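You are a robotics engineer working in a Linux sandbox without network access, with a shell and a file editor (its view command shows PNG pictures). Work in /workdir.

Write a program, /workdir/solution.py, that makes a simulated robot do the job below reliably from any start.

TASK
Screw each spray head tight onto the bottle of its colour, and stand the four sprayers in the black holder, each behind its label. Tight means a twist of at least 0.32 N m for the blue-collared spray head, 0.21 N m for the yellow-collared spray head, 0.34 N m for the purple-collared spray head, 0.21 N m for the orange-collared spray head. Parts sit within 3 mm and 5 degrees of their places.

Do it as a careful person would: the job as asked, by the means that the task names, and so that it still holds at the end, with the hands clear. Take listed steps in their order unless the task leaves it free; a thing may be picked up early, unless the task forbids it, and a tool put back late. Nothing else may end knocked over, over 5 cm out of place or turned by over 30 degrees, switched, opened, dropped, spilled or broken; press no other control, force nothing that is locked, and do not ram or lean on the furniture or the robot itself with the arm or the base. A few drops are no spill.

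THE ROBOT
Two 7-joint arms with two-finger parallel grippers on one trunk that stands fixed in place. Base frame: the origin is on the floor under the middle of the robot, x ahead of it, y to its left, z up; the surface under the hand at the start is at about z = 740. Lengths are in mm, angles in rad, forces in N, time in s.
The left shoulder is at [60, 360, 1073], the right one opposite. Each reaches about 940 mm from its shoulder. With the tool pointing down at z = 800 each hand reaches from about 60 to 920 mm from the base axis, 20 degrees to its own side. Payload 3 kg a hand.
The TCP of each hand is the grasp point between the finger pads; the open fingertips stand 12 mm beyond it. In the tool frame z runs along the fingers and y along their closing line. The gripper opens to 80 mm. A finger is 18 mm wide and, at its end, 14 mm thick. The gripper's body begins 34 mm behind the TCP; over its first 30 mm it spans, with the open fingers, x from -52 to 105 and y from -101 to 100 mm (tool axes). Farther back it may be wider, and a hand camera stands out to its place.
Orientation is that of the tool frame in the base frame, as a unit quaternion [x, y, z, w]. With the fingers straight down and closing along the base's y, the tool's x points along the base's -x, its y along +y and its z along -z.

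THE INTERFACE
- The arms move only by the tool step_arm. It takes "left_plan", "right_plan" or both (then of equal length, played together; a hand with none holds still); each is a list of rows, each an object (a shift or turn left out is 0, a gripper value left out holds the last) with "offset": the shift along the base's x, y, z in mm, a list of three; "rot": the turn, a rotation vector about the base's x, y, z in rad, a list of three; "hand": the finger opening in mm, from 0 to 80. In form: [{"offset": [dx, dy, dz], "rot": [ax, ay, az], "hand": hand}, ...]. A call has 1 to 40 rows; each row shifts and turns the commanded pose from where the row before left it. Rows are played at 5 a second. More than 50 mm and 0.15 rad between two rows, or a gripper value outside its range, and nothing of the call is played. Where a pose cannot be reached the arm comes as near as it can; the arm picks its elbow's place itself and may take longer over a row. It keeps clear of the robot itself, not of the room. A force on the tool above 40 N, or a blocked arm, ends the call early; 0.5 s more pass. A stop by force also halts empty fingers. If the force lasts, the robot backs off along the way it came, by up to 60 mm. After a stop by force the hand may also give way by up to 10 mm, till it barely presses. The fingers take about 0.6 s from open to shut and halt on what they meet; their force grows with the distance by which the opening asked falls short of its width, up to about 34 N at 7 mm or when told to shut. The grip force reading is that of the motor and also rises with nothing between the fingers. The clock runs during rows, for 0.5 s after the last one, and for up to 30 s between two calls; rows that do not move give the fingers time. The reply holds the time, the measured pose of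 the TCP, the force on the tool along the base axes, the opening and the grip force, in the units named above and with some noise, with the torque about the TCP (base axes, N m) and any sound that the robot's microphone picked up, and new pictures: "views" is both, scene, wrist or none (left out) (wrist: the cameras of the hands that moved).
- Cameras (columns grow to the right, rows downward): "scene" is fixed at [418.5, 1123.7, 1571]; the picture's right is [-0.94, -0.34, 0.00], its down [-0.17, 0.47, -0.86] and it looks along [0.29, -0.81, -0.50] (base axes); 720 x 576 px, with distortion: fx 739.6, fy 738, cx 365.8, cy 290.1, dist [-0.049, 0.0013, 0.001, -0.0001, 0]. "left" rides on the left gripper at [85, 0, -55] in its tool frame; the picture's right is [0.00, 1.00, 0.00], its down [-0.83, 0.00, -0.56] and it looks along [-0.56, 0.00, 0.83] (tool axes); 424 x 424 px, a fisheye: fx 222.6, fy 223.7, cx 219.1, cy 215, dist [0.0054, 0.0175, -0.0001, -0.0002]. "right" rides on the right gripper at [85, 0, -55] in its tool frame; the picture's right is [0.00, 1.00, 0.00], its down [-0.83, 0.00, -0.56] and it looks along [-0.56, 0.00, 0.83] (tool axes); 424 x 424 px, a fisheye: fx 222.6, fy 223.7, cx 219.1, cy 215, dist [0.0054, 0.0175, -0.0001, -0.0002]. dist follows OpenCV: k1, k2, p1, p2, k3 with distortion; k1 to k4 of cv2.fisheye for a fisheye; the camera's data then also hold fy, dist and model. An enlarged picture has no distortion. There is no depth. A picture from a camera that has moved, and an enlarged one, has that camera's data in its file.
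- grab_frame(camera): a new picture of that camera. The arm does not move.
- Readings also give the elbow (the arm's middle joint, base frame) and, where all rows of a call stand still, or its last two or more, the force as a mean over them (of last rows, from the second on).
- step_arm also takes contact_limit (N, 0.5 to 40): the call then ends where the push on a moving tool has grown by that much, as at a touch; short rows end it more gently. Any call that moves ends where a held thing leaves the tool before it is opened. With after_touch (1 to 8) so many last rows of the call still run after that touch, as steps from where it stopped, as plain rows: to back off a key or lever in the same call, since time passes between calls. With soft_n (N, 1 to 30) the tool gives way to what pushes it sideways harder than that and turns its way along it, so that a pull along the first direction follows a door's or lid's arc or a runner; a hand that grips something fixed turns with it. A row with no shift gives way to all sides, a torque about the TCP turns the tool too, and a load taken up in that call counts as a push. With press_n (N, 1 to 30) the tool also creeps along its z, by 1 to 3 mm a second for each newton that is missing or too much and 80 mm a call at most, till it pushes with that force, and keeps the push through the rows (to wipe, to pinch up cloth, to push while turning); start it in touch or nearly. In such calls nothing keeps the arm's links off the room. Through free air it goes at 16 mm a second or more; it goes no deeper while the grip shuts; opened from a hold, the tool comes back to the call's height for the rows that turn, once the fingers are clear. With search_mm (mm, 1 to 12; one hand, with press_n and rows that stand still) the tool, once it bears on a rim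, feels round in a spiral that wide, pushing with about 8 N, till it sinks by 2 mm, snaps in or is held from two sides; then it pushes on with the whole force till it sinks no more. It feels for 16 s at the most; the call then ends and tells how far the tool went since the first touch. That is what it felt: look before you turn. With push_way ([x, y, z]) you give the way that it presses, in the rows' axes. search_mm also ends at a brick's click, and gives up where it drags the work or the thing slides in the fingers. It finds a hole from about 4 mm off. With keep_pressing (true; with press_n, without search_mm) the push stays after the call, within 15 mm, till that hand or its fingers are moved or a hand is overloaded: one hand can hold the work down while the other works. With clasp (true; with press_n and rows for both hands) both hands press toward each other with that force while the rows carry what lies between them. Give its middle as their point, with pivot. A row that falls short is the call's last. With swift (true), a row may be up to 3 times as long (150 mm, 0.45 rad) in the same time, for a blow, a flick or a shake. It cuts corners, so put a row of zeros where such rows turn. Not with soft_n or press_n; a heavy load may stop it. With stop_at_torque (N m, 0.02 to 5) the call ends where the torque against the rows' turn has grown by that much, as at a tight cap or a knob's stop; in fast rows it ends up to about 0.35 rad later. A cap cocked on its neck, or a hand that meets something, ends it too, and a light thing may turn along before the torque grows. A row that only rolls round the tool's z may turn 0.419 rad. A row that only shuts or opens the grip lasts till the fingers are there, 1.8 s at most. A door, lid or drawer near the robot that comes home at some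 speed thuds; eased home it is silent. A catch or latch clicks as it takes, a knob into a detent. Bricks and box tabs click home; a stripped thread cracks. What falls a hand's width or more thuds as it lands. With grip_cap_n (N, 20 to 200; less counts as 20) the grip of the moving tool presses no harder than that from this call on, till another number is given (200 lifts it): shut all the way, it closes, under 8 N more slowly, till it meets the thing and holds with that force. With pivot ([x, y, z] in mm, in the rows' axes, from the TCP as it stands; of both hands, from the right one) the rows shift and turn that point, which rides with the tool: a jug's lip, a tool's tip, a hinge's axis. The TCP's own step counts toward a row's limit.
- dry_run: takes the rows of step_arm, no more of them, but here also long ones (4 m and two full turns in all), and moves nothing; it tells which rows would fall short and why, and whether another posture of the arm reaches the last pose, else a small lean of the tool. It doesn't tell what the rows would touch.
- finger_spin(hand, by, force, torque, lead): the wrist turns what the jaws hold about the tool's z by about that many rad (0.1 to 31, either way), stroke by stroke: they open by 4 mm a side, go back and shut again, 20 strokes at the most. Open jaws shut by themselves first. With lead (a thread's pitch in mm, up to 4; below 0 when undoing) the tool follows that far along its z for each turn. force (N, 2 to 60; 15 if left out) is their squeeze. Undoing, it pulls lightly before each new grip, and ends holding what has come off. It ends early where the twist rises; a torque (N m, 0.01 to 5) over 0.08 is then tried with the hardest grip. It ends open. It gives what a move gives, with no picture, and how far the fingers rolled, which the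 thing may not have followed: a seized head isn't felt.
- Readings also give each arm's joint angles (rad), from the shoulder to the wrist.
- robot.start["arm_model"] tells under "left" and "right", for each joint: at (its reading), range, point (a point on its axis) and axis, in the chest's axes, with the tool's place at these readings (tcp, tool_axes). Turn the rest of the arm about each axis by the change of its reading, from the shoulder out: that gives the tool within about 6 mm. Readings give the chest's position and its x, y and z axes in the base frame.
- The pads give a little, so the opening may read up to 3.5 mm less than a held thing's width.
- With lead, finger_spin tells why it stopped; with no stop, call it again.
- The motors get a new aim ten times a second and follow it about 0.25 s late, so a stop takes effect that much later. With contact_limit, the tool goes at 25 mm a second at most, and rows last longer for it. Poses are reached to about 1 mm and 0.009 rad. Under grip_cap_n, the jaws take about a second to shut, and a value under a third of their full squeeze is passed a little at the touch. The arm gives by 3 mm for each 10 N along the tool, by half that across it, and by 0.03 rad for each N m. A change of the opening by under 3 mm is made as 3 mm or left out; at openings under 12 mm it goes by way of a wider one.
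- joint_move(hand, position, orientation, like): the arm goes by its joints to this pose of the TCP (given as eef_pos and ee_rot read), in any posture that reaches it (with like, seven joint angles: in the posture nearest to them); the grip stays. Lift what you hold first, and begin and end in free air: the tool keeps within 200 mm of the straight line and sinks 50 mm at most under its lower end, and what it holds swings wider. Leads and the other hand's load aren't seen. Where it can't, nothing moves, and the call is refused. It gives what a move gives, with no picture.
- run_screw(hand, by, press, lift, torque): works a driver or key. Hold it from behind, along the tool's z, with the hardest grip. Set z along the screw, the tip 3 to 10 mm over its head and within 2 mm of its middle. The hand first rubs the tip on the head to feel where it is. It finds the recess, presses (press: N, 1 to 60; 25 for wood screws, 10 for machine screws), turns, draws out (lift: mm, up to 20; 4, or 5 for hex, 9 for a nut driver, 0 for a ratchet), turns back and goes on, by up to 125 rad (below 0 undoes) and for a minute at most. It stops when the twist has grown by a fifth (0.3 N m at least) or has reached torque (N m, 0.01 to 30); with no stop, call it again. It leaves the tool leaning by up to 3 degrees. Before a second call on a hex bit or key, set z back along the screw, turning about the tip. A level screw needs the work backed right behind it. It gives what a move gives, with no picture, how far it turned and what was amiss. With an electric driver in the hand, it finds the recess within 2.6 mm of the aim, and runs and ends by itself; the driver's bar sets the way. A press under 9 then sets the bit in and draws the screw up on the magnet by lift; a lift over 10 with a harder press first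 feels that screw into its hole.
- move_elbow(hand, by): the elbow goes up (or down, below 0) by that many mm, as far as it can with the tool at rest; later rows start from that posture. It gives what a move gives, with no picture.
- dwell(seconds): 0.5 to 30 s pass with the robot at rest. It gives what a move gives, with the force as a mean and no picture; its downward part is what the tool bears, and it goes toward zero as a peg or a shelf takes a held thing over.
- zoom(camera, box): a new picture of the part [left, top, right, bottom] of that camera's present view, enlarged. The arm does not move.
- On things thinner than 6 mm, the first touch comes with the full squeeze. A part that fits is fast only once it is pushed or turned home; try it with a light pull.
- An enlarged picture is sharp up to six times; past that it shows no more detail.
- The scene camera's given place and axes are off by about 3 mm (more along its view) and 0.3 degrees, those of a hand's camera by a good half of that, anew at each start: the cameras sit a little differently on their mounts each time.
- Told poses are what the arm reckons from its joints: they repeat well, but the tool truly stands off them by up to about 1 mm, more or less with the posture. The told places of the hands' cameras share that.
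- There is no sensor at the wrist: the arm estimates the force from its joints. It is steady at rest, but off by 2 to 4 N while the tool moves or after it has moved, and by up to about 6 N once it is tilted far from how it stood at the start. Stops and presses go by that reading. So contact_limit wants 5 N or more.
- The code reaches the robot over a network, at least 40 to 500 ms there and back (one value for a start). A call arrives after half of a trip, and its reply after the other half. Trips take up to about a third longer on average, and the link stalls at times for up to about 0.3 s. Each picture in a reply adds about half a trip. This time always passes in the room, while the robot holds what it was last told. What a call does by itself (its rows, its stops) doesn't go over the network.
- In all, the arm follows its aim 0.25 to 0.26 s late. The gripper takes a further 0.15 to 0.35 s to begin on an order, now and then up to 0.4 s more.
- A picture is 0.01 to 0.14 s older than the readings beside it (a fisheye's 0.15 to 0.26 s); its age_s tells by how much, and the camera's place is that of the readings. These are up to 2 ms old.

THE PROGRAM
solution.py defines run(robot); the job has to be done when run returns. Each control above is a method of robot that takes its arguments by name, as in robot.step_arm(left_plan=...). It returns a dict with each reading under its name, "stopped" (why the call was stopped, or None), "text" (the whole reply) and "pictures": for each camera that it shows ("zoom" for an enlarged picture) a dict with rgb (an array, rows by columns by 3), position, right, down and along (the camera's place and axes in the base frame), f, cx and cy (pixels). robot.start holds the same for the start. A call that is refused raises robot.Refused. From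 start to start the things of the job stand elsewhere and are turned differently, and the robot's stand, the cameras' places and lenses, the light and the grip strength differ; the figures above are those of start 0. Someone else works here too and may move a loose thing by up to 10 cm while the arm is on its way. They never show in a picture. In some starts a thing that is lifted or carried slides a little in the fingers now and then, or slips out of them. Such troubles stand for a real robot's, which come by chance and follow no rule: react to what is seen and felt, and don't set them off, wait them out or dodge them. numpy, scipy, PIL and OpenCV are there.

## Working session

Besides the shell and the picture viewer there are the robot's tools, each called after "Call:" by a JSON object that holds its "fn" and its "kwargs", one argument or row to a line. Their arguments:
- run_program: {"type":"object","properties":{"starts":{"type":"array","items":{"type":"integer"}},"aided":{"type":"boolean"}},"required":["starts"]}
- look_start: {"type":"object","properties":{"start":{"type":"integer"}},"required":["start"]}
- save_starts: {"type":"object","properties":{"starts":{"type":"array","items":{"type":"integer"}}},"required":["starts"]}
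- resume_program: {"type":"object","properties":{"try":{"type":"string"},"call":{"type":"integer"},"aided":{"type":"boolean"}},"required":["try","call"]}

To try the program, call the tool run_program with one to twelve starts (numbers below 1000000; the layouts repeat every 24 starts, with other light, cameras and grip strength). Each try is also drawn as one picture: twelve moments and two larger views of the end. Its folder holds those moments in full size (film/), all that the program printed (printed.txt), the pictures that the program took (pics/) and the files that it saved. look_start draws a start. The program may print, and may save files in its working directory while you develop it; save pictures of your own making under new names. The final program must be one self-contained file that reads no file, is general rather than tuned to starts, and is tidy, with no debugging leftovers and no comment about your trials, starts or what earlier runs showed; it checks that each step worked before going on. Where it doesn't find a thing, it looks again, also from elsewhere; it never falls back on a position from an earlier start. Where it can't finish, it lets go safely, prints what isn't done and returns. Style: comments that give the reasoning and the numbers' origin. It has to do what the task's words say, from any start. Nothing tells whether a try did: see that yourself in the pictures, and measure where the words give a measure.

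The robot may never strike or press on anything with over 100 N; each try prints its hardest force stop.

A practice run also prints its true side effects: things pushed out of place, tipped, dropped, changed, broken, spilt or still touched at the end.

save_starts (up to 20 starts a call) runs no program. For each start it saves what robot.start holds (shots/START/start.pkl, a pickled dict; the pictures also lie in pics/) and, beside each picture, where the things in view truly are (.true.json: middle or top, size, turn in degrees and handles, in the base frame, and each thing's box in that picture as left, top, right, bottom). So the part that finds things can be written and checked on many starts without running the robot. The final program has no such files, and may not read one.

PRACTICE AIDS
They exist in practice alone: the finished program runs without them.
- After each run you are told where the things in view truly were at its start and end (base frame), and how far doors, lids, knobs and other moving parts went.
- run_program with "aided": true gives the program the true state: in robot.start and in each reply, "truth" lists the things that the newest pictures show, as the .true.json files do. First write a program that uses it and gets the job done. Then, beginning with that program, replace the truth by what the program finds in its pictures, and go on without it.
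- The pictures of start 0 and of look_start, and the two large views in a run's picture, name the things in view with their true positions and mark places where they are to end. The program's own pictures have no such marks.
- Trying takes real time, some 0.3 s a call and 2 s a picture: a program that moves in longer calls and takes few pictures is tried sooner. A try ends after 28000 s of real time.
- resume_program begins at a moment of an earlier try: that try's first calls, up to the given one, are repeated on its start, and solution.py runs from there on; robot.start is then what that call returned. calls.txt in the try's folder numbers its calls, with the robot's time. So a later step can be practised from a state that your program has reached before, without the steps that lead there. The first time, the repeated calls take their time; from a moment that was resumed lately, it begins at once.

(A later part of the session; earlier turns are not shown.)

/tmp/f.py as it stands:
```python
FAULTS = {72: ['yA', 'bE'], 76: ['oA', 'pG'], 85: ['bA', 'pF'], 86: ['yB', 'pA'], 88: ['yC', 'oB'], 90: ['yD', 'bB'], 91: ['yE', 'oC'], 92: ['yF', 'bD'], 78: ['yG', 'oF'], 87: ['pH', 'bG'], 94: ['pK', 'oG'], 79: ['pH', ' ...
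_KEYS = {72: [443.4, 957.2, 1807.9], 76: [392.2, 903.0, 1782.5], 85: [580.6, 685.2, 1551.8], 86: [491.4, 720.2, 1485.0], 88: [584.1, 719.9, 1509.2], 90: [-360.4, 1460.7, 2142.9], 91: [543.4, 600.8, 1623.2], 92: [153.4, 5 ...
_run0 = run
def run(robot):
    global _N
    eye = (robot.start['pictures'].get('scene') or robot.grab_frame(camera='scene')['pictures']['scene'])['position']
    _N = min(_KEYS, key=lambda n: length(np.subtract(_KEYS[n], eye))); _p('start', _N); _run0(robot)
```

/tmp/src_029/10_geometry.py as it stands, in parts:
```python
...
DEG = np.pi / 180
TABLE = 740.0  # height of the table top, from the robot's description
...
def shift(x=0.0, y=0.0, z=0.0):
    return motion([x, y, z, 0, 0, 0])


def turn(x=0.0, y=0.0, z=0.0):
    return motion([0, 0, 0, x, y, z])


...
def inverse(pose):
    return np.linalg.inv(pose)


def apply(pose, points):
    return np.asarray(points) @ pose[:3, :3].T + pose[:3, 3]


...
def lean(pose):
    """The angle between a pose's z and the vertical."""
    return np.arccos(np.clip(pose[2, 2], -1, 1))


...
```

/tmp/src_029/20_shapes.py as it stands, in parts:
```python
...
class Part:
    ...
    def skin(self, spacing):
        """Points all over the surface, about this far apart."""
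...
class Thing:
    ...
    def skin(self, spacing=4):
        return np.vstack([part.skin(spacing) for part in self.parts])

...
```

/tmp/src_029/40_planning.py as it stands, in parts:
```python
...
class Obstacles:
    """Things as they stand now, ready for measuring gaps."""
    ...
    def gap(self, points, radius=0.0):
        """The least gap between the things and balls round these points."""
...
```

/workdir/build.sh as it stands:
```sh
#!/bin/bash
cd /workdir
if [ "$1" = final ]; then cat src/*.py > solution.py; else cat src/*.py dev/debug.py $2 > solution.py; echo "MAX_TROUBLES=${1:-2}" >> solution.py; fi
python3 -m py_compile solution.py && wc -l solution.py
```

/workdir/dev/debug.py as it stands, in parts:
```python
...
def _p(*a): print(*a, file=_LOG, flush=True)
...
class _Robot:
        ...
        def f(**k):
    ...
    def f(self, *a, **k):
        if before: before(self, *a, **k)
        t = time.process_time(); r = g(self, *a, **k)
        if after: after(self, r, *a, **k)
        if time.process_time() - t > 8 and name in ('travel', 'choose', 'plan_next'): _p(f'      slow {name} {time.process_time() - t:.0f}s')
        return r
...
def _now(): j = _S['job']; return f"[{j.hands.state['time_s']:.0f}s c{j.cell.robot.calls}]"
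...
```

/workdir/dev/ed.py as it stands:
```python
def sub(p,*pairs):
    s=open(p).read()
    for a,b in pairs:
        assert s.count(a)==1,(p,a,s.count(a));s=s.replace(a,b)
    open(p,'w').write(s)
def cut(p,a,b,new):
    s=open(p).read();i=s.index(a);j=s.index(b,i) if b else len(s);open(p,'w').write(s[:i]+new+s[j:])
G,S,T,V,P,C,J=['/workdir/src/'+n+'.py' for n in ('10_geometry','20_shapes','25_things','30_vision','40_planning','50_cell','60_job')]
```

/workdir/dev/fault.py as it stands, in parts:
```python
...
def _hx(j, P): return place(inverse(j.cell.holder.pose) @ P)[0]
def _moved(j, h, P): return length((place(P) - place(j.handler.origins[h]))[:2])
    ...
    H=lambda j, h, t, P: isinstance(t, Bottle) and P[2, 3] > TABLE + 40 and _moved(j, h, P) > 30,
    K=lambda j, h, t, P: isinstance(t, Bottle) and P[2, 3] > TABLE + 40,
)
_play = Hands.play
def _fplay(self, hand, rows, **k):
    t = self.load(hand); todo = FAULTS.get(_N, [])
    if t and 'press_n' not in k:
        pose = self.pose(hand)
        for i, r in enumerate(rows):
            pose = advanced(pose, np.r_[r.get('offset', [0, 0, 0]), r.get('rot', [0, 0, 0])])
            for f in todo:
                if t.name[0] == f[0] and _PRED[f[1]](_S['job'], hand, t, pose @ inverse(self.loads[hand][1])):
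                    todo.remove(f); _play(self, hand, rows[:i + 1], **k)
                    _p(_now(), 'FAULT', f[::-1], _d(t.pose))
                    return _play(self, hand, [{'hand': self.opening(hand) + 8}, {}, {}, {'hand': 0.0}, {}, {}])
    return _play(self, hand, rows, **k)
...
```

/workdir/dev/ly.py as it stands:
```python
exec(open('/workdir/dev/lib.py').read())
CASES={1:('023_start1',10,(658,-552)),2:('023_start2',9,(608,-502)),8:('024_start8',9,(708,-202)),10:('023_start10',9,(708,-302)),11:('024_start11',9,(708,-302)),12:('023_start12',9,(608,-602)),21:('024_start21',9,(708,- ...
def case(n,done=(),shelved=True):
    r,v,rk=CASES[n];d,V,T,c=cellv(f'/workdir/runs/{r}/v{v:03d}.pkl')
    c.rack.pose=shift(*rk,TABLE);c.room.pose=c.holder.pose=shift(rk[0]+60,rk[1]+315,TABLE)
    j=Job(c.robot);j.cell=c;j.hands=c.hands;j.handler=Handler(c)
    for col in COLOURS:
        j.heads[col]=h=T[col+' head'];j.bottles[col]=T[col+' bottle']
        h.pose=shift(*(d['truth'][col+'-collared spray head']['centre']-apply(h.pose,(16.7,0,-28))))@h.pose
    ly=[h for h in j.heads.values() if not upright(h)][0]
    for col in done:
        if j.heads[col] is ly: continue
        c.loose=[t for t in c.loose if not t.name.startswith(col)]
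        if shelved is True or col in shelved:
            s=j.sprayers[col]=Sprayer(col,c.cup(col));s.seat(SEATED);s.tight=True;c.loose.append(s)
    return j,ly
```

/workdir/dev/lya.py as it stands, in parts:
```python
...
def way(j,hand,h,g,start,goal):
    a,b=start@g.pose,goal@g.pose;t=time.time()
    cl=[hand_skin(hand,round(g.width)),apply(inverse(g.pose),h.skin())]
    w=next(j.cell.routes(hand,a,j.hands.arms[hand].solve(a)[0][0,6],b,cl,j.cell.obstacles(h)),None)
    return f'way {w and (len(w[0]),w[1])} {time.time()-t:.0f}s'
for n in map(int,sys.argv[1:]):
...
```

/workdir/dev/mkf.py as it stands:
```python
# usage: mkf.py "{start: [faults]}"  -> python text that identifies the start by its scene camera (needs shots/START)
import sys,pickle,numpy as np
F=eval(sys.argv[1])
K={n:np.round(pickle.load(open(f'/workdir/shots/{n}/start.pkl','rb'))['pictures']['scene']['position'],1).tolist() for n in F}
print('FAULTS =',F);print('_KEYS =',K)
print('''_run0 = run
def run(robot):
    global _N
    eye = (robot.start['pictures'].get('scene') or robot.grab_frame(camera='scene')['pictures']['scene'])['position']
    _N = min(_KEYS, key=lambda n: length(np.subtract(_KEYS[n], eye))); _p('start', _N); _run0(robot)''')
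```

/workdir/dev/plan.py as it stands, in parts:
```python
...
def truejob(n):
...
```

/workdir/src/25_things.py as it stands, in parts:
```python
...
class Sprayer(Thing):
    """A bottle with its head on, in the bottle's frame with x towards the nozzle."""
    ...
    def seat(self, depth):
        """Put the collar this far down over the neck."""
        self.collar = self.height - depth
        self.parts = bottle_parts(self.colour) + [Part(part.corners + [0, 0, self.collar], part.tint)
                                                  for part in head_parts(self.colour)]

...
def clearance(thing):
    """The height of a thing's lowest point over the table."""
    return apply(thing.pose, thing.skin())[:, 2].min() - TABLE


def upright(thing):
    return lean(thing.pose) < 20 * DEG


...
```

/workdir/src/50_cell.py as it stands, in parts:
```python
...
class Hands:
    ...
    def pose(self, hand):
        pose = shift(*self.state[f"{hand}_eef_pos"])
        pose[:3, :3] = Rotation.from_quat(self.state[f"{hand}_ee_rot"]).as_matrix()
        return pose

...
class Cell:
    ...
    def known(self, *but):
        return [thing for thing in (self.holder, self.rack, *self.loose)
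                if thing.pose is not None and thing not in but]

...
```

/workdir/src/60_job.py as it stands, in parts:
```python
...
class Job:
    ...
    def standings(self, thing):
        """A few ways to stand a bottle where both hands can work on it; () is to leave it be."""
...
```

```bash
cd /workdir && cat dev/plan.py | head -40; cat > /tmp/t3.py <<'P'
src=open('/workdir/dev/plan.py').read();exec(src[:src.index('\nfor ')] if '\nfor ' in src else src[:src.index('\nif __')])
rng=np.random.default_rng(int(sys.argv[1]));kind=sys.argv[2]
for k in range(30):
    n=int(rng.integers(24));j=truejob(n);b=j.bottles['yellow']
    if kind=='s':
        b=j.sprayers['yellow']=Sprayer('yellow',b.pose);b.seat(12);j.cell.loose=[b]+[t for t in j.cell.loose if 'yellow' not in t.name]
    while 1:
        x,y,a=rng.uniform(-260,150 if kind=='b' else -80),rng.uniform(-220,300),rng.uniform(-180,180)
        b.pose=shift(*apply(j.cell.holder.pose,(x,y,0))[:2])@turn(z=a*DEG)@b.rests[rng.integers(1,len(b.rests))]
        b.pose=shift(z=-clearance(b))@b.pose
        P=apply(b.pose,b.skin());Q=apply(inverse(j.cell.holder.pose),P)
        if Obstacles(j.cell.known(b)).gap(P)>2 and Q[:,0].max()<220 and Q[:,0].mean()>-290 and Q[:,1].max()<350: break
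    t=time.time();p=next(j.standings(b),None)
    print(n,round(x),round(y),'dir',round(np.arctan2(*b.pose[1::-1,2])/DEG),p and (p.hand,p.grasp.width,round(180-lean(b.pose@p.grasp.pose)/DEG),round(180-lean(p.grasp.pose)/DEG)),f'{time.time()-t:.0f}s',end='; ',flush=True)
P
export OMP_NUM_THREADS=1; (timeout 560 python3 /tmp/t3.py 1 b > /tmp/o1 2>&1 & timeout 560 python3 /tmp/t3.py 2 s > /tmp/o2 2>&1; wait); cat /tmp/o1; echo; echo; cat /tmp/o2
```

```text
# offline: plan the whole job from the true start places
exec(open('/workdir/dev/ly.py').read())
from multiprocessing import Pool
RK={0:(708,-252),9:(708,-252),17:(708,-252),8:(708,-202),22:(708,-202),23:(708,-202),7:(708,-352),1:(658,-552),2:(608,-502),6:(608,-502),12:(608,-602)}
def truejob(n):
    if n in CASES: return case(n)[0]
    j=Job(FakeRobot(n));c=j.cell;rk=RK.get(n,(708,-302));T={}
    for f in glob.glob(f'/workdir/shots/{n}/pics/*.true.json'):
        for t in json.load(open(f))['things']: T[t['name']]=t
    c.rack.pose=shift(*rk,TABLE);c.room.pose=c.holder.pose=shift(rk[0]+60,rk[1]+315,TABLE);c.labels=['orange','purple','yellow','blue']
    for col in COLOURS:
        j.bottles[col].pose=shift(*T[col+' bottle']['centre'][:2],TABLE)
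        t=T[col+'-collared spray head'];j.heads[col].pose=shift(*t['centre'])@turn(z=(t['yaw']+180)*DEG)@shift(-16.7,0,28)
    return j
def waist_way(j,s):
    w=j.waist_grasp(s,place(s.pose))
    if not w: return 'NOWAIST'
    away=np.arctan2(w.pose[1,2],w.pose[0,2]);foot=shift(*place(s.pose));s.pose=foot@turn(z=away+60*DEG);o=f'w{away/DEG:.0f}'
    tg=np.r_[place(foot)[:2],TABLE+120];st=gaze((min(tg[0],500),max(tg[1]+380,150),TABLE+430),tg)
    for g in shroud_grasps(s.collar):
        ob=Obstacles(j.cell.known()+[j.cell.room,Thing('right',hand_parts('right',14),s.pose@g.pose)])
        r=next(j.cell.routes('left',st,j.hands.arms['left'].solve(st)[0][0,6],foot@w.pose@shift(z=-STANDOFF),[hand_skin('left',80)],ob),None)
        o+=f'/{r and r[1]}'
    s.pose=foot@turn(z=away)
    return o
def one(n):
    j=truejob(n);c=j.cell;left=list(COLOURS);o=f'{n}:';t0=time.time()
    while left:
        try: col,tr=j.plan_next(j.in_order(left,Counter()))
        except Trouble: return o+' STUCK '+str(left)
        b,h=j.bottles[col],j.heads[col];p=None
        for t,p in tr:
            t.pose=p.goal
            if t is not b: o+=f' ASIDE {t.name} {place(inverse(c.holder.pose)@t.pose)[:2].round()}'
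        o+=f" | {col[0]} {p[0][0] if p else '-'}{place(inverse(c.holder.pose)@b.pose)[:2].round().astype(int).tolist()}"
        f=j.plan_fetching(h,b)
        if not f: h.pose=j.plan_freeing(h)[2];o+=' free';f=j.plan_fetching(h,b)
        o+=f' {f and f[0][0]}'
        s=j.sprayers[col]=Sprayer(col,b.pose);s.seat(SEATED);c.loose=[s]+[t for t in c.loose if t not in (b,h)]
        o+=' '+waist_way(j,s)
11 130 -145 dir 72 None 3s; 12 -205 -10 dir 163 ('left', 59, 34, 65) 1s; 12 -130 139 dir 154 None 3s; 6 -98 -217 dir -176 ('right', 27, 10, 95) 1s; 13 -217 109 dir -133 ('right', 59, 21, 80) 1s; 10 -120 63 dir 161 None 4s; 18 -160 -86 dir 116 ('left', 59, 34, 65) 1s; 23 -207 -24 dir -118 ('left', 59, 34, 65) 1s; 11 -109 -163 dir 163 ('left', 59, 21, 80) 1s; 15 -144 -57 dir -157 ('right', 59, 21, 80) 1s; 22 -183 -16 dir 173 ('right', 59, 21, 80) 1s; 13 85 -17 dir 81 None 2s; 0 -253 -62 dir 90 ('left', 59, 34, 65) 1s; 15 -108 28 dir 136 ('left', 59, 21, 80) 1s; 8 -157 -181 dir 77 ('left', 59, 34, 65) 1s; 5 130 -140 dir -86 None 2s; 17 -212 -33 dir 124 ('left', 59, 34, 65) 1s; 3 -102 -210 dir 119 ('left', 59, 34, 65) 1s; 4 -235 -172 dir 77 ('left', 59, 34, 65) 1s; 5 -233 -134 dir -170 ('left', 59, 34, 65) 1s; 10 -173 -148 dir 84 ('left', 59, 34, 65) 1s; 13 -259 -30 dir 111 ('left', 59, 34, 65) 1s; 1 -241 -184 dir 119 ('left', 59, 34, 65) 1s; 15 81 -128 dir -44 None 2s; 10 -160 37 dir -82 ('right', 59, 34, 65) 1s; 4 -104 131 dir 163 None 3s; 3 142 -117 dir -98 None 2s; 8 -102 99 dir -180 ('right', 27, 21, 80) 1s; 15 -171 -53 dir -75 ('right', 59, 21, 80) 1s; 2 -222 -111 dir 87 ('left', 59, 34, 65) 1s; 

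20 -152 159 dir 158 ('right', 34, 21, 80) 2s; 1 -211 122 dir -68 None 2s; 3 -182 128 dir -118 ('left', 59, 34, 65) 1s; 15 -86 135 dir -129 ('left', 59, 34, 65) 1s; 4 -135 -164 dir 128 ('left', 59, 21, 80) 1s; 4 -187 49 dir -56 None 2s; 11 -166 -108 dir 126 None 2s; 12 -122 -8 dir 161 None 2s; 23 -227 94 dir 131 ('right', 59, 34, 65) 1s; 2 -172 103 dir -89 None 2s; 22 -160 -198 dir -163 None 2s; 22 -119 -213 dir -163 None 1s; 0 -111 -163 dir 111 None 1s; 23 -180 -54 dir 108 None 2s; 9 -194 52 dir 92 ('left', 59, 34, 65) 1s; 3 -249 -111 dir -67 None 2s; 18 -248 -124 dir -106 ('right', 59, 34, 65) 1s; 16 -214 103 dir -131 None 2s; 10 -208 -165 dir 91 ('left', 59, 34, 65) 1s; 21 -139 -113 dir -177 ('right', 59, 21, 80) 1s; 11 -216 113 dir -140 ('right', 59, 21, 80) 1s; 9 -244 24 dir -58 None 2s; 12 -232 -17 dir -65 ('right', 59, 34, 65) 1s; 23 -257 190 dir -8 None 2s; 21 -176 -35 dir 159 ('right', 59, 34, 65) 1s; 5 -209 286 dir -146 ('right', 59, 34, 65) 1s; 16 -128 -82 dir 94 ('left', 59, 34, 65) 1s; 21 -88 -131 dir 145 None 2s; 10 -216 91 dir -113 ('right', 59, 34, 65) 1s; 9 -244 -142 dir 106 ('left', 59, 34, 65) 1s; 
```

```bash
cd /workdir && python3 - <<'P'
exec(open('/workdir/dev/ed.py').read())
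sub('dev/fault.py',("if t.name[0] == f[0] and","if t.name[0] == f[0] and (f[1] not in 'TU' or upright(t)) and"),
("    K=lambda","""    T=lambda j, h, t, P: isinstance(t, Bottle) and _moved(j, h, P) > 150 and _hx(j, P) < -130,
    U=lambda j, h, t, P: isinstance(t, Sprayer) and t.tight and _moved(j, h, P) > 15,
    L=lambda j, h, t, P: isinstance(t, Head) and not upright(t) and P[2, 3] > TABLE + 90,
    M=lambda j, h, t, P: isinstance(t, Head) and _moved(j, h, P) > 30,
    K=lambda"""),
("                    _p(_now(), 'FAULT'","""                    if f[1] in 'TU': _play(self, hand, [{'offset': [0, 0, 5], 'rot': [0.1 * (1 if _N % 2 else -1), 0, 0]}] * 6)
                    _p(_now(), 'FAULT'"""))
P
python3 dev/mkf.py "{72: ['yA', 'oD', 'bM'], 76: ['yT', 'oC', 'pM'], 85: ['yU', 'oM', 'bD'], 86: ['oT', 'yM', 'pC'], 88: ['yC', 'bU'], 90: ['yD', 'pM'], 91: ['yM', 'oC', 'pT'], 92: ['bD', 'oU', 'pA'], 78: ['yM', 'bM', 'oT'], 87: ['oM', 'bT', 'pD'], 94: ['yU', 'bM'], 79: ['yA', 'oA', 'pM']}" > /tmp/f.py; ./build.sh 9 "dev/fault.py /tmp/f.py"
```

```text
2232 solution.py
```

Call:
{"fn": "run_program", "kwargs": {
  "starts": [72,76,85,86,88,90,91,92,78,87],
  "aided": true
}}

```text
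start 72: the program ran to its end; ended at 1131 s after 583 calls; force stops 0; side effects: none; picture: runs/032_start72/film.png
truly, at the start (base frame, mm): blue bottle middle [719.0, 344.0, 809.0], turned -91.0 degrees; yellow bottle middle [639.0, 199.0, 811.0], turned -109.0 degrees; purple bottle middle [864.0, 354.0, 809.0], turned -83.0 degrees; orange bottle middle [545.0, 344.0, 811.0], turned -61.0 degrees; blue-collared spray head middle [813.0, -235.0, 839.0], turned -90.0 degrees; yellow-collared spray head middle [603.0, -235.0, 839.0], turned -90.0 degrees; purple-collared spray head middle [673.0, -235.0, 839.0], turned -90.0 degrees; orange-collared spray head middle [743.0, -235.0, 839.0], turned -90.0 degrees; yellow trigger middle [603.0, -207.0, 885.0], turned to -0.0 degrees (shut 0.0, open 20.0); purple trigger middle [673.0, -207.0, 885.0], turned to -0.0 degrees (shut 0.0, open 20.0); orange trigger middle [743.0, -207.0, 885.0], turned to -0.0 degrees (shut 0.0, open 20.0); blue trigger middle [813.0, -207.0, 885.0], turned to -0.0 degrees (shut 0.0, open 20.0)
truly, at the end (base frame, mm): blue bottle middle [593.0, -27.0, 809.0], turned -122.0 degrees; yellow bottle middle [768.0, 113.0, 815.0], turned 113.0 degrees; purple bottle middle [768.0, 13.0, 813.0], turned -122.0 degrees; orange bottle middle [769.0, -85.0, 815.0], turned -77.0 degrees; blue-collared spray head middle [954.0, -162.0, 765.0], turned 110.0 degrees; yellow-collared spray head middle [785.0, 113.0, 846.0], turned -179.0 degrees; purple-collared spray head middle [785.0, 14.0, 843.0], turned -179.0 degrees; orange-collared spray head middle [786.0, -82.0, 846.0], turned -172.0 degrees; orange trigger middle [814.0, -78.0, 892.0], turned to -0.0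 degrees (shut 0.0, open 20.0); yellow trigger middle [813.0, 114.0, 892.0], turned to -0.0 degrees (shut 0.0, open 20.0); purple trigger middle [814.0, 14.0, 889.0], turned to -0.0 degrees (shut 0.0, open 20.0)
truly, parts that move: yellow trigger turns from 0 (shut) to 20 (open) degrees: -0 at the start, -0 to -0 on the way, -0 at the end; purple trigger turns from 0 (shut) to 20 (open) degrees: -0 at the start, -0 to -0 on the way, -0 at the end; orange trigger turns from 0 (shut) to 20 (open) degrees: -0 at the start, -0 to -0 on the way, -0 at the end; blue trigger turns from 0 (shut) to 20 (open) degrees: -0 at the start, -0 to -0 on the way, -0 at the end
Looking again: the yellow head slipped out of the right hand
Looking again: the orange head slipped out of the right hand
Looking again: the blue head slipped out of the right hand
Looking again: none of the remaining things is found and within reach
Looking again: none of the remaining things is found and within reach
Looking again: none of the remaining things is found and within reach
Looking again: none of the remaining things is found and within reach
Looking again: none of the remaining things is found and within reach
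Not done: the blue sprayer

start 76: the program ran to its end; ended at 1335 s after 751 calls; force stops 0; side effects: washed purple head on the floor; picture: runs/032_start76/film.png
truly, at the start (base frame, mm): blue bottle middle [679.0, 291.0, 809.0], turned -97.0 degrees; yellow bottle middle [544.0, 162.0, 811.0], turned -122.0 degrees; purple bottle middle [866.0, 231.0, 809.0], turned -156.0 degrees; orange bottle middle [557.0, 297.0, 811.0], turned -87.0 degrees; blue-collared spray head middle [813.0, -285.0, 839.0], turned -90.0 degrees; yellow-collared spray head middle [603.0, -285.0, 839.0], turned -90.0 degrees; purple-collared spray head middle [673.0, -285.0, 839.0], turned -90.0 degrees; orange-collared spray head middle [743.0, -285.0, 839.0], turned -90.0 degrees; yellow trigger middle [603.0, -257.0, 885.0], turned to -0.0 degrees (shut 0.0, open 20.0); purple trigger middle [673.0, -257.0, 885.0], turned to -0.0 degrees (shut 0.0, open 20.0); orange trigger middle [743.0, -257.0, 885.0], turned to -0.0 degrees (shut 0.0, open 20.0); blue trigger middle [813.0, -257.0, 885.0], turned to -0.0 degrees (shut 0.0, open 20.0)
truly, at the end (base frame, mm): blue bottle middle [768.0, 163.0, 813.0], turned -109.0 degrees; yellow bottle middle [769.0, 63.0, 815.0], turned -125.0 degrees; purple bottle middle [584.0, 1.0, 809.0], turned -139.0 degrees; orange bottle middle [769.0, -138.0, 815.0], turned -122.0 degrees; blue-collared spray head middle [785.0, 163.0, 843.0], turned -180.0 degrees; yellow-collared spray head middle [786.0, 63.0, 846.0], turned -179.0 degrees; purple-collared spray head middle [224.0, 203.0, 25.0], turned 38.0 degrees; orange-collared spray head middle [786.0, -138.0, 846.0], turned 179.0 degrees; orange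 trigger middle [814.0, -138.0, 892.0], turned to -0.0 degrees (shut 0.0, open 20.0); blue trigger middle [814.0, 164.0, 889.0], turned to -0.0 degrees (shut 0.0, open 20.0); yellow trigger middle [814.0, 63.0, 892.0], turned to -0.0 degrees (shut 0.0, open 20.0)
truly, parts that move: yellow trigger turns from 0 (shut) to 20 (open) degrees: -0 at the start, -0 to -0 on the way, -0 at the end; purple trigger turns from 0 (shut) to 20 (open) degrees: -0 at the start, -0 to -0 on the way, -0 at the end; orange trigger turns from 0 (shut) to 20 (open) degrees: -0 at the start, -0 to -0 on the way, -0 at the end; blue trigger turns from 0 (shut) to 20 (open) degrees: -0 at the start, -0 to -0 on the way, -0 at the end
Looking again: the yellow bottle slipped out of the right hand
Looking again: the orange head slipped out of the right hand
Looking again: the purple head slipped out of the right hand
Looking again: none of the remaining things is found and within reach
Looking again: none of the remaining things is found and within reach
Looking again: none of the remaining things is found and within reach
Looking again: none of the remaining things is found and within reach
Looking again: none of the remaining things is found and within reach
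Not done: the purple sprayer

start 85: the program ran to its end; ended at 1510 s after 793 calls; force stops 0; side effects: none; picture: runs/032_start85/film.png
truly, at the start (base frame, mm): blue bottle middle [715.0, 295.0, 809.0], turned -81.0 degrees; yellow bottle middle [605.0, 177.0, 811.0], turned -102.0 degrees; purple bottle middle [861.0, 273.0, 809.0], turned -117.0 degrees; orange bottle middle [545.0, 289.0, 811.0], turned -93.0 degrees; blue-collared spray head middle [813.0, -285.0, 839.0], turned -90.0 degrees; yellow-collared spray head middle [603.0, -285.0, 839.0], turned -90.0 degrees; purple-collared spray head middle [673.0, -285.0, 839.0], turned -90.0 degrees; orange-collared spray head middle [743.0, -285.0, 839.0], turned -90.0 degrees; yellow trigger middle [603.0, -257.0, 885.0], turned to -0.0 degrees (shut 0.0, open 20.0); purple trigger middle [673.0, -257.0, 885.0], turned to -0.0 degrees (shut 0.0, open 20.0); orange trigger middle [743.0, -257.0, 885.0], turned to -0.0 degrees (shut 0.0, open 20.0); blue trigger middle [813.0, -257.0, 885.0], turned to -0.0 degrees (shut 0.0, open 20.0)
truly, at the end (base frame, mm): blue bottle middle [767.0, 163.0, 813.0], turned -108.0 degrees; yellow bottle middle [769.0, 62.0, 815.0], turned 40.0 degrees; purple bottle middle [768.0, -37.0, 813.0], turned 157.0 degrees; orange bottle middle [769.0, -138.0, 815.0], turned -30.0 degrees; blue-collared spray head middle [785.0, 163.0, 843.0], turned -180.0 degrees; yellow-collared spray head middle [751.0, 62.0, 846.0], turned 0.0 degrees; purple-collared spray head middle [785.0, -37.0, 843.0], turned -180.0 degrees; orange-collared spray head middle [786.0, -138.0, 846.0], turned 180.0 degrees; yellow trigger middle [723.0, 62.0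, 892.0], turned to -0.0 degrees (shut 0.0, open 20.0); orange trigger middle [814.0, -138.0, 892.0], turned to -0.0 degrees (shut 0.0, open 20.0); blue trigger middle [813.0, 164.0, 889.0], turned to -0.0 degrees (shut 0.0, open 20.0); purple trigger middle [813.0, -37.0, 889.0], turned to -0.0 degrees (shut 0.0, open 20.0)
truly, parts that move: yellow trigger turns from 0 (shut) to 20 (open) degrees: -0 at the start, -0 to -0 on the way, -0 at the end; purple trigger turns from 0 (shut) to 20 (open) degrees: -0 at the start, -0 to -0 on the way, -0 at the end; orange trigger turns from 0 (shut) to 20 (open) degrees: -0 at the start, -0 to -0 on the way, -0 at the end; blue trigger turns from 0 (shut) to 20 (open) degrees: -0 at the start, -0 to -0 on the way, -0 at the end
Looking again: the yellow sprayer slipped out of the left hand
Looking again: the orange head slipped out of the right hand
Looking again: the blue head slipped out of the right hand

start 86: the program ran to its end; ended at 108 s after 67 calls; force stops 0; side effects: none; picture: runs/032_start86/film.png
truly, at the start (base frame, mm): blue bottle middle [696.0, 286.0, 809.0], turned -88.0 degrees; yellow bottle middle [580.0, 156.0, 811.0], turned 77.0 degrees; purple bottle middle [869.0, 248.0, 809.0], turned -58.0 degrees; orange bottle middle [587.0, 296.0, 811.0], turned -71.0 degrees; blue-collared spray head middle [813.0, -285.0, 839.0], turned -90.0 degrees; yellow-collared spray head middle [603.0, -285.0, 839.0], turned -90.0 degrees; purple-collared spray head middle [673.0, -285.0, 839.0], turned -90.0 degrees; orange-collared spray head middle [743.0, -285.0, 839.0], turned -90.0 degrees; yellow trigger middle [603.0, -257.0, 885.0], turned to -0.0 degrees (shut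 0.0, open 20.0); purple trigger middle [673.0, -257.0, 885.0], turned to -0.0 degrees (shut 0.0, open 20.0); orange trigger middle [743.0, -257.0, 885.0], turned to -0.0 degrees (shut 0.0, open 20.0); blue trigger middle [813.0, -257.0, 885.0], turned to -0.0 degrees (shut 0.0, open 20.0); lane divider middle [648.0, -575.0, 775.0], turned -90.0 degrees
truly, at the end (base frame, mm): blue bottle middle [696.0, 286.0, 809.0], turned -88.0 degrees; yellow bottle middle [592.0, -79.0, 811.0], turned 67.0 degrees; purple bottle middle [869.0, 248.0, 809.0], turned -58.0 degrees; orange bottle middle [587.0, 296.0, 811.0], turned -71.0 degrees; blue-collared spray head middle [813.0, -285.0, 839.0], turned -90.0 degrees; yellow-collared spray head middle [864.0, -267.0, 766.0], turned 67.0 degrees; purple-collared spray head middle [673.0, -285.0, 839.0], turned -90.0 degrees; orange-collared spray head middle [743.0, -285.0, 839.0], turned -90.0 degrees; purple trigger middle [673.0, -257.0, 885.0], turned to -0.0 degrees (shut 0.0, open 20.0); orange trigger middle [743.0, -257.0, 885.0], turned to -0.0 degrees (shut 0.0, open 20.0); blue trigger middle [813.0, -257.0, 885.0], turned to -0.0 degrees (shut 0.0, open 20.0); yellow trigger middle [811.0, -276.0, 759.0], turned to -0.0 degrees (shut 0.0, open 20.0)
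truly, parts that move: yellow trigger turns from 0 (shut) to 20 (open) degrees: -0 at the start, -0 to -0 on the way, -0 at the end; purple trigger turns from 0 (shut) to 20 (open) degrees: -0 at the start, -0 to -0 on the way, -0 at the end; orange trigger turns from 0 (shut) to 20 (open) degrees: -0 at the start, -0 to -0 on the way, -0 at the end; blue trigger turns from 0 (shut) to 20 (open) degrees: -0 at the start, -0 to -0 on the way, -0 at the end
Looking again: the yellow head slipped out of the right hand
Looking again: the right hand finds no way to [ 603. -221. 1106.]
Looking again: the right hand finds no way to [ 603. -221. 1106.]
Looking again: the right hand finds no way to [ 603. -221. 1106.]
Looking again: the right hand finds no way to [ 603. -221. 1106.]
Looking again: the right hand finds no way to [ 603. -221. 1106.]
Not done: the blue sprayer
Not done: the yellow sprayer
Not done: the purple sprayer
Not done: the orange sprayer

start 88: the program ran to its end; ended at 1429 s after 771 calls; force stops 0; side effects: none; picture: runs/032_start88/film.png
truly, at the start (base frame, mm): blue bottle middle [715.0, 297.0, 809.0], turned -96.0 degrees; yellow bottle middle [581.0, 135.0, 811.0], turned -92.0 degrees; purple bottle middle [888.0, 287.0, 809.0], turned -64.0 degrees; orange bottle middle [545.0, 283.0, 811.0], turned 91.0 degrees; blue-collared spray head middle [813.0, -285.0, 839.0], turned -90.0 degrees; yellow-collared spray head middle [603.0, -285.0, 839.0], turned -90.0 degrees; purple-collared spray head middle [673.0, -285.0, 839.0], turned -90.0 degrees; orange-collared spray head middle [743.0, -285.0, 839.0], turned -90.0 degrees; yellow trigger middle [603.0, -257.0, 885.0], turned to -0.0 degrees (shut 0.0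, open 20.0); purple trigger middle [673.0, -257.0, 885.0], turned to -0.0 degrees (shut 0.0, open 20.0); orange trigger middle [743.0, -257.0, 885.0], turned to -0.0 degrees (shut 0.0, open 20.0); blue trigger middle [813.0, -257.0, 885.0], turned to -0.0 degrees (shut 0.0, open 20.0)
truly, at the end (base frame, mm): blue bottle middle [769.0, 164.0, 813.0], turned 54.0 degrees; yellow bottle middle [768.0, 64.0, 815.0], turned -111.0 degrees; purple bottle middle [768.0, -36.0, 813.0], turned -107.0 degrees; orange bottle middle [768.0, -137.0, 815.0], turned 65.0 degrees; blue-collared spray head middle [752.0, 160.0, 843.0], turned 16.0 degrees; yellow-collared spray head middle [785.0, 64.0, 846.0], turned -180.0 degrees; purple-collared spray head middle [785.0, -36.0, 843.0], turned -180.0 degrees; orange-collared spray head middle [785.0, -137.0, 846.0], turned 179.0 degrees; blue trigger middle [725.0, 152.0, 889.0], turned to -0.0 degrees (shut 0.0, open 20.0); orange trigger middle [814.0, -137.0, 892.0], turned to -0.0 degrees (shut 0.0, open 20.0); yellow trigger middle [813.0, 64.0, 892.0], turned to -0.0 degrees (shut 0.0, open 20.0); purple trigger middle [813.0, -36.0, 889.0], turned to -0.0 degrees (shut 0.0, open 20.0)
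truly, parts that move: yellow trigger turns from 0 (shut) to 20 (open) degrees: -0 at the start, -0 to -0 on the way, -0 at the end; purple trigger turns from 0 (shut) to 20 (open) degrees: -0 at the start, -0 to -0 on the way, -0 at the end; orange trigger turns from 0 (shut) to 20 (open) degrees: -0 at the start, -0 to -0 on the way, -0 at the end; blue trigger turns from 0 (shut) to 20 (open) degrees: -0 at the start, -0 to -0 on the way, -0 at the end
Looking again: the yellow head slipped out of the right hand
Looking again: the orange head slipped out of the right hand
Looking again: the blue sprayer slipped out of the left hand

start 90: the program ran to its end; ended at 1456 s after 787 calls; force stops 0; side effects: none; picture: runs/032_start90/film.png
truly, at the start (base frame, mm): blue bottle middle [714.0, 296.0, 809.0], turned -87.0 degrees; yellow bottle middle [595.0, 174.0, 811.0], turned 26.0 degrees; purple bottle middle [890.0, 297.0, 809.0], turned -91.0 degrees; orange bottle middle [541.0, 310.0, 811.0], turned -91.0 degrees; blue-collared spray head middle [813.0, -285.0, 839.0], turned -90.0 degrees; yellow-collared spray head middle [603.0, -285.0, 839.0], turned -90.0 degrees; purple-collared spray head middle [673.0, -285.0, 839.0], turned -90.0 degrees; orange-collared spray head middle [743.0, -285.0, 839.0], turned -90.0 degrees; yellow trigger middle [603.0, -257.0, 885.0], turned to -0.0 degrees (shut 0.0, open 20.0); purple trigger middle [673.0, -257.0, 885.0], turned to -0.0 degrees (shut 0.0, open 20.0); orange trigger middle [743.0, -257.0, 885.0], turned to -0.0 degrees (shut 0.0, open 20.0); blue trigger middle [813.0, -257.0, 885.0], turned to -0.0 degrees (shut 0.0, open 20.0)
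truly, at the end (base frame, mm): blue bottle middle [768.0, 163.0, 813.0], turned -128.0 degrees; yellow bottle middle [767.0, 62.0, 815.0], turned 15.0 degrees; purple bottle middle [768.0, -37.0, 813.0], turned -167.0 degrees; orange bottle middle [768.0, -138.0, 815.0], turned -136.0 degrees; blue-collared spray head middle [785.0, 163.0, 843.0], turned 179.0 degrees; yellow-collared spray head middle [784.0, 62.0, 846.0], turned -179.0 degrees; purple-collared spray head middle [785.0, -37.0, 843.0], turned -180.0 degrees; orange-collared spray head middle [785.0, -138.0, 846.0], turned 179.0 degrees; orange trigger middle [813.0, -139.0, 892.0], turned to -0.0 degrees (shut 0.0, open 20.0); blue trigger middle [814.0, 163.0, 889.0], turned to -0.0 degrees (shut 0.0, open 20.0); yellow trigger middle [812.0, 63.0, 892.0], turned to -0.0 degrees (shut 0.0, open 20.0); purple trigger middle [813.0, -37.0, 889.0], turned to -0.0 degrees (shut 0.0, open 20.0)
truly, parts that move: yellow trigger turns from 0 (shut) to 20 (open) degrees: -0 at the start, -0 to -0 on the way, -0 at the end; purple trigger turns from 0 (shut) to 20 (open) degrees: -0 at the start, -0 to -0 on the way, -0 at the end; orange trigger turns from 0 (shut) to 20 (open) degrees: -0 at the start, -0 to -0 on the way, -0 at the end; blue trigger turns from 0 (shut) to 20 (open) degrees: -0 at the start, -0 to -0 on the way, -0 at the end
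Looking again: the yellow head slipped out of the right hand
Looking again: the purple head slipped out of the right hand

start 91: the program ran to its end; ended at 87 s after 67 calls; force stops 0; side effects: none; picture: runs/032_start91/film.png
truly, at the start (base frame, mm): blue bottle middle [697.0, 295.0, 809.0], turned -90.0 degrees; yellow bottle middle [548.0, 61.0, 811.0], turned 150.0 degrees; purple bottle middle [869.0, 219.0, 809.0], turned -67.0 degrees; orange bottle middle [540.0, 190.0, 811.0], turned -108.0 degrees; blue-collared spray head middle [813.0, -285.0, 839.0], turned -90.0 degrees; yellow-collared spray head middle [603.0, -285.0, 839.0], turned -90.0 degrees; purple-collared spray head middle [673.0, -285.0, 839.0], turned -90.0 degrees; orange-collared spray head middle [743.0, -285.0, 839.0], turned -90.0 degrees; yellow trigger middle [603.0, -257.0, 885.0], turned to -0.0 degrees (shut 0.0, open 20.0); purple trigger middle [673.0, -257.0, 885.0], turned to -0.0 degrees (shut 0.0, open 20.0); orange trigger middle [743.0, -257.0, 885.0], turned to -0.0 degrees (shut 0.0, open 20.0); blue trigger middle [813.0, -257.0, 885.0], turned to -0.0 degrees (shut 0.0, open 20.0)
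truly, at the end (base frame, mm): blue bottle middle [697.0, 295.0, 809.0], turned -90.0 degrees; yellow bottle middle [592.0, -78.0, 811.0], turned 143.0 degrees; purple bottle middle [869.0, 219.0, 809.0], turned -67.0 degrees; orange bottle middle [540.0, 190.0, 811.0], turned -108.0 degrees; blue-collared spray head middle [813.0, -285.0, 839.0], turned -90.0 degrees; yellow-collared spray head middle [763.0, -267.0, 761.0], turned 92.0 degrees; purple-collared spray head middle [675.0, -302.0, 842.0], turned -89.0 degrees; orange-collared spray head middle [743.0, -285.0, 839.0], turned -90.0 degrees; purple trigger middle [673.0, -256.0, 870.0], turned to -0.0 degrees (shut 0.0, open 20.0); orange trigger middle [743.0, -257.0, 885.0], turned to -0.0 degrees (shut 0.0, open 20.0); blue trigger middle [813.0, -257.0, 885.0], turned to -0.0 degrees (shut 0.0, open 20.0); yellow trigger middle [718.0, -296.0, 756.0], turned to -0.0 degrees (shut 0.0, open 20.0)
truly, parts that move: yellow trigger turns from 0 (shut) to 20 (open) degrees: -0 at the start, -0 to -0 on the way, -0 at the end; purple trigger turns from 0 (shut) to 20 (open) degrees: -0 at the start, -0 to -0 on the way, -0 at the end; orange trigger turns from 0 (shut) to 20 (open) degrees: -0 at the start, -0 to -0 on the way, -0 at the end; blue trigger turns from 0 (shut) to 20 (open) degrees: -0 at the start, -0 to -0 on the way, -0 at the end
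Looking again: the yellow head slipped out of the right hand
Looking again: the right hand finds no way to [ 605. -221. 1106.]
Looking again: the right hand finds no way to [ 605. -221. 1106.]
Looking again: the right hand finds no way to [ 605. -221. 1106.]
Looking again: the right hand finds no way to [ 605. -221. 1106.]
Looking again: the right hand finds no way to [ 605. -221. 1106.]
Not done: the blue sprayer
Not done: the yellow sprayer
Not done: the purple sprayer
Not done: the orange sprayer

start 92: the program ran to its end; ended at 1367 s after 731 calls; force stops 0; side effects: none; picture: runs/032_start92/film.png
truly, at the start (base frame, mm): blue bottle middle [690.0, 309.0, 809.0], turned -96.0 degrees; yellow bottle middle [595.0, 179.0, 811.0], turned -124.0 degrees; purple bottle middle [901.0, 308.0, 809.0], turned -77.0 degrees; orange bottle middle [573.0, 324.0, 811.0], turned 14.0 degrees; blue-collared spray head middle [813.0, -285.0, 839.0], turned -90.0 degrees; yellow-collared spray head middle [603.0, -285.0, 839.0], turned -90.0 degrees; purple-collared spray head middle [673.0, -285.0, 839.0], turned -90.0 degrees; orange-collared spray head middle [743.0, -285.0, 839.0], turned -90.0 degrees; yellow trigger middle [603.0, -257.0, 885.0], turned to -0.0 degrees (shut 0.0, open 20.0); purple trigger middle [673.0, -257.0, 885.0], turned to -0.0 degrees (shut 0.0, open 20.0); orange trigger middle [743.0, -257.0, 885.0], turned to -0.0 degrees (shut 0.0, open 20.0); blue trigger middle [813.0, -257.0, 885.0], turned to -0.0 degrees (shut 0.0, open 20.0)
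truly, at the end (base frame, mm): blue bottle middle [768.0, 163.0, 813.0], turned -124.0 degrees; yellow bottle middle [768.0, 63.0, 815.0], turned -147.0 degrees; purple bottle middle [768.0, -38.0, 813.0], turned -148.0 degrees; orange bottle middle [722.0, -169.0, 806.0], turned -90.0 degrees; blue-collared spray head middle [786.0, 164.0, 843.0], turned -179.0 degrees; yellow-collared spray head middle [785.0, 63.0, 846.0], turned -179.0 degrees; purple-collared spray head middle [786.0, -38.0, 843.0], turned -180.0 degrees; orange-collared spray head middle [750.0, -182.0, 789.0], turned 86.0 degrees; blue trigger middle [814.0, 164.0, 889.0], turned to -0.0 degrees (shut 0.0, open 20.0); yellow trigger middle [814.0, 63.0, 892.0], turned to -0.0 degrees (shut 0.0, open 20.0); purple trigger middle [814.0, -37.0, 889.0], turned to -0.0 degrees (shut 0.0, open 20.0); orange trigger middle [792.0, -203.0, 762.0], turned to -0.0 degrees (shut 0.0, open 20.0)
truly, parts that move: yellow trigger turns from 0 (shut) to 20 (open) degrees: -0 at the start, -0 to -0 on the way, -0 at the end; purple trigger turns from 0 (shut) to 20 (open) degrees: -0 at the start, -0 to -0 on the way, -0 at the end; orange trigger turns from 0 (shut) to 20 (open) degrees: -0 at the start, -0 to -0 on the way, -0 at the end; blue trigger turns from 0 (shut) to 20 (open) degrees: -0 at the start, -0 to -0 on the way, -0 at the end
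Looking again: the blue head slipped out of the right hand
Looking again: the orange sprayer slipped out of the right hand
Looking again: the orange sprayer cannot be brought to a place for work
Looking again: the orange sprayer cannot be brought to a place for work
Looking again: the purple head slipped out of the right hand
Looking again: the orange sprayer cannot be brought to a place for work
Looking again: the orange sprayer cannot be brought to a place for work
Looking again: the orange sprayer cannot be brought to a place for work
Looking again: the orange sprayer cannot be brought to a place for work

start 78: the program ran to its end; ended at 89 s after 75 calls; force stops 0; side effects: none; picture: runs/032_start78/film.png
truly, at the start (base frame, mm): blue bottle middle [617.0, 81.0, 809.0], turned -81.0 degrees; yellow bottle middle [482.0, -30.0, 811.0], turned -97.0 degrees; purple bottle middle [834.0, 55.0, 809.0], turned -53.0 degrees; orange bottle middle [475.0, 104.0, 811.0], turned -23.0 degrees; blue-collared spray head middle [713.0, -485.0, 839.0], turned -90.0 degrees; yellow-collared spray head middle [503.0, -485.0, 839.0], turned -90.0 degrees; purple-collared spray head middle [573.0, -485.0, 839.0], turned -90.0 degrees; orange-collared spray head middle [643.0, -485.0, 839.0], turned -90.0 degrees; yellow trigger middle [503.0, -457.0, 885.0], turned to -0.0 degrees (shut 0.0, open 20.0); purple trigger middle [573.0, -457.0, 885.0], turned to -0.0 degrees (shut 0.0, open 20.0); orange trigger middle [643.0, -457.0, 885.0], turned to -0.0 degrees (shut 0.0, open 20.0); blue trigger middle [713.0, -457.0, 885.0], turned to -0.0 degrees (shut 0.0, open 20.0)
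truly, at the end (base frame, mm): blue bottle middle [617.0, 81.0, 809.0], turned -81.0 degrees; yellow bottle middle [492.0, -280.0, 811.0], turned -132.0 degrees; purple bottle middle [834.0, 55.0, 809.0], turned -53.0 degrees; orange bottle middle [475.0, 104.0, 811.0], turned -23.0 degrees; blue-collared spray head middle [713.0, -485.0, 839.0], turned -90.0 degrees; yellow-collared spray head middle [545.0, -484.0, 765.0], turned 53.0 degrees; purple-collared spray head middle [573.0, -502.0, 842.0], turned -88.0 degrees; orange-collared spray head middle [643.0, -485.0, 839.0], turned -90.0 degrees; purple trigger middle [572.0, -455.0, 870.0], turned to -0.0 degrees (shut 0.0, open 20.0); orange trigger middle [643.0, -457.0, 885.0], turned to -0.0 degrees (shut 0.0, open 20.0); blue trigger middle [713.0, -457.0, 885.0], turned to -0.0 degrees (shut 0.0, open 20.0); yellow trigger middle [492.0, -479.0, 755.0], turned to -0.0 degrees (shut 0.0, open 20.0)
truly, parts that move: yellow trigger turns from 0 (shut) to 20 (open) degrees: -0 at the start, -0 to -0 on the way, -0 at the end; purple trigger turns from 0 (shut) to 20 (open) degrees: -0 at the start, -0 to -0 on the way, -0 at the end; orange trigger turns from 0 (shut) to 20 (open) degrees: -0 at the start, -0 to -0 on the way, -0 at the end; blue trigger turns from 0 (shut) to 20 (open) degrees: -0 at the start, -0 to -0 on the way, -0 at the end
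Looking again: the yellow head slipped out of the right hand
Looking again: the right hand finds no way to [ 503. -423. 1105.]
Looking again: the right hand finds no way to [ 503. -423. 1105.]
Looking again: the right hand finds no way to [ 503. -423. 1105.]
Looking again: the right hand finds no way to [ 503. -423. 1105.]
Looking again: the right hand finds no way to [ 503. -423. 1105.]
Not done: the blue sprayer
Not done: the yellow sprayer
Not done: the purple sprayer
Not done: the orange sprayer

start 87: the program ran to its end; ended at 1274 s after 590 calls; force stops 0; side effects: none; picture: runs/032_start87/film.png
truly, at the start (base frame, mm): blue bottle middle [701.0, 296.0, 809.0], turned -90.0 degrees; yellow bottle middle [633.0, 68.0, 811.0], turned -87.0 degrees; purple bottle middle [932.0, 145.0, 809.0], turned -16.0 degrees; orange bottle middle [573.0, 300.0, 811.0], turned -117.0 degrees; blue-collared spray head middle [813.0, -285.0, 839.0], turned -90.0 degrees; yellow-collared spray head middle [603.0, -285.0, 839.0], turned -90.0 degrees; purple-collared spray head middle [673.0, -285.0, 839.0], turned -90.0 degrees; orange-collared spray head middle [743.0, -285.0, 839.0], turned -90.0 degrees; yellow trigger middle [603.0, -257.0, 885.0], turned to -0.0 degrees (shut 0.0, open 20.0); purple trigger middle [673.0, -257.0, 885.0], turned to -0.0 degrees (shut 0.0, open 20.0); orange trigger middle [743.0, -257.0, 885.0], turned to -0.0 degrees (shut 0.0, open 20.0); blue trigger middle [813.0, -257.0, 885.0], turned to -0.0 degrees (shut 0.0, open 20.0)
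truly, at the end (base frame, mm): blue bottle middle [767.0, 163.0, 813.0], turned -127.0 degrees; yellow bottle middle [768.0, 62.0, 815.0], turned -79.0 degrees; purple bottle middle [537.0, 142.0, 809.0], turned 135.0 degrees; orange bottle middle [592.0, -78.0, 811.0], turned -154.0 degrees; blue-collared spray head middle [785.0, 163.0, 843.0], turned -179.0 degrees; yellow-collared spray head middle [785.0, 64.0, 846.0], turned -174.0 degrees; purple-collared spray head middle [545.0, 127.0, 839.0], turned 116.0 degrees; orange-collared spray head middle [766.0, -14.0, 835.0], turned 79.0 degrees; purple trigger middle [557.0, 101.0, 885.0], turned to -0.0 degrees (shut 0.0, open 20.0); blue trigger middle [813.0, 164.0, 889.0], turned to -0.0 degrees (shut 0.0, open 20.0); yellow trigger middle [813.0, 67.0, 892.0], turned to -0.0 degrees (shut 0.0, open 20.0); orange trigger middle [758.0, -56.0, 802.0], turned to -0.0 degrees (shut 0.0, open 20.0); folded teal t-shirt middle [568.0, 628.0, 788.0], turned -90.0 degrees; folded teal t-shirt middle [567.0, 623.0, 769.0], turned -89.0 degrees; folded teal t-shirt middle [562.0, 627.0, 750.0], turned -91.0 degrees
truly, parts that move: yellow trigger turns from 0 (shut) to 20 (open) degrees: -0 at the start, -0 to -0 on the way, -0 at the end; purple trigger turns from 0 (shut) to 20 (open) degrees: -0 at the start, -0 to -0 on the way, -0 at the end; orange trigger turns from 0 (shut) to 20 (open) degrees: -0 at the start, -0 to -0 on the way, -0 at the end; blue trigger turns from 0 (shut) to 20 (open) degrees: -0 at the start, -0 to -0 on the way, -0 at the end
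Looking again: the orange head slipped out of the right hand
Looking again: the left hand missed the orange head
Looking again: the blue bottle slipped out of the left hand
Looking again: the blue bottle is not where it was
Looking again: the purple head slipped out of the right hand
Looking again: no hand can take the purple sprayer to its cup
Looking again: the left hand finds no way to [ 600.  232. 1106.]
Looking again: the left hand finds no way to [ 600.  232. 1106.]
Looking again: the left hand finds no way to [ 600.  232. 1106.]
```

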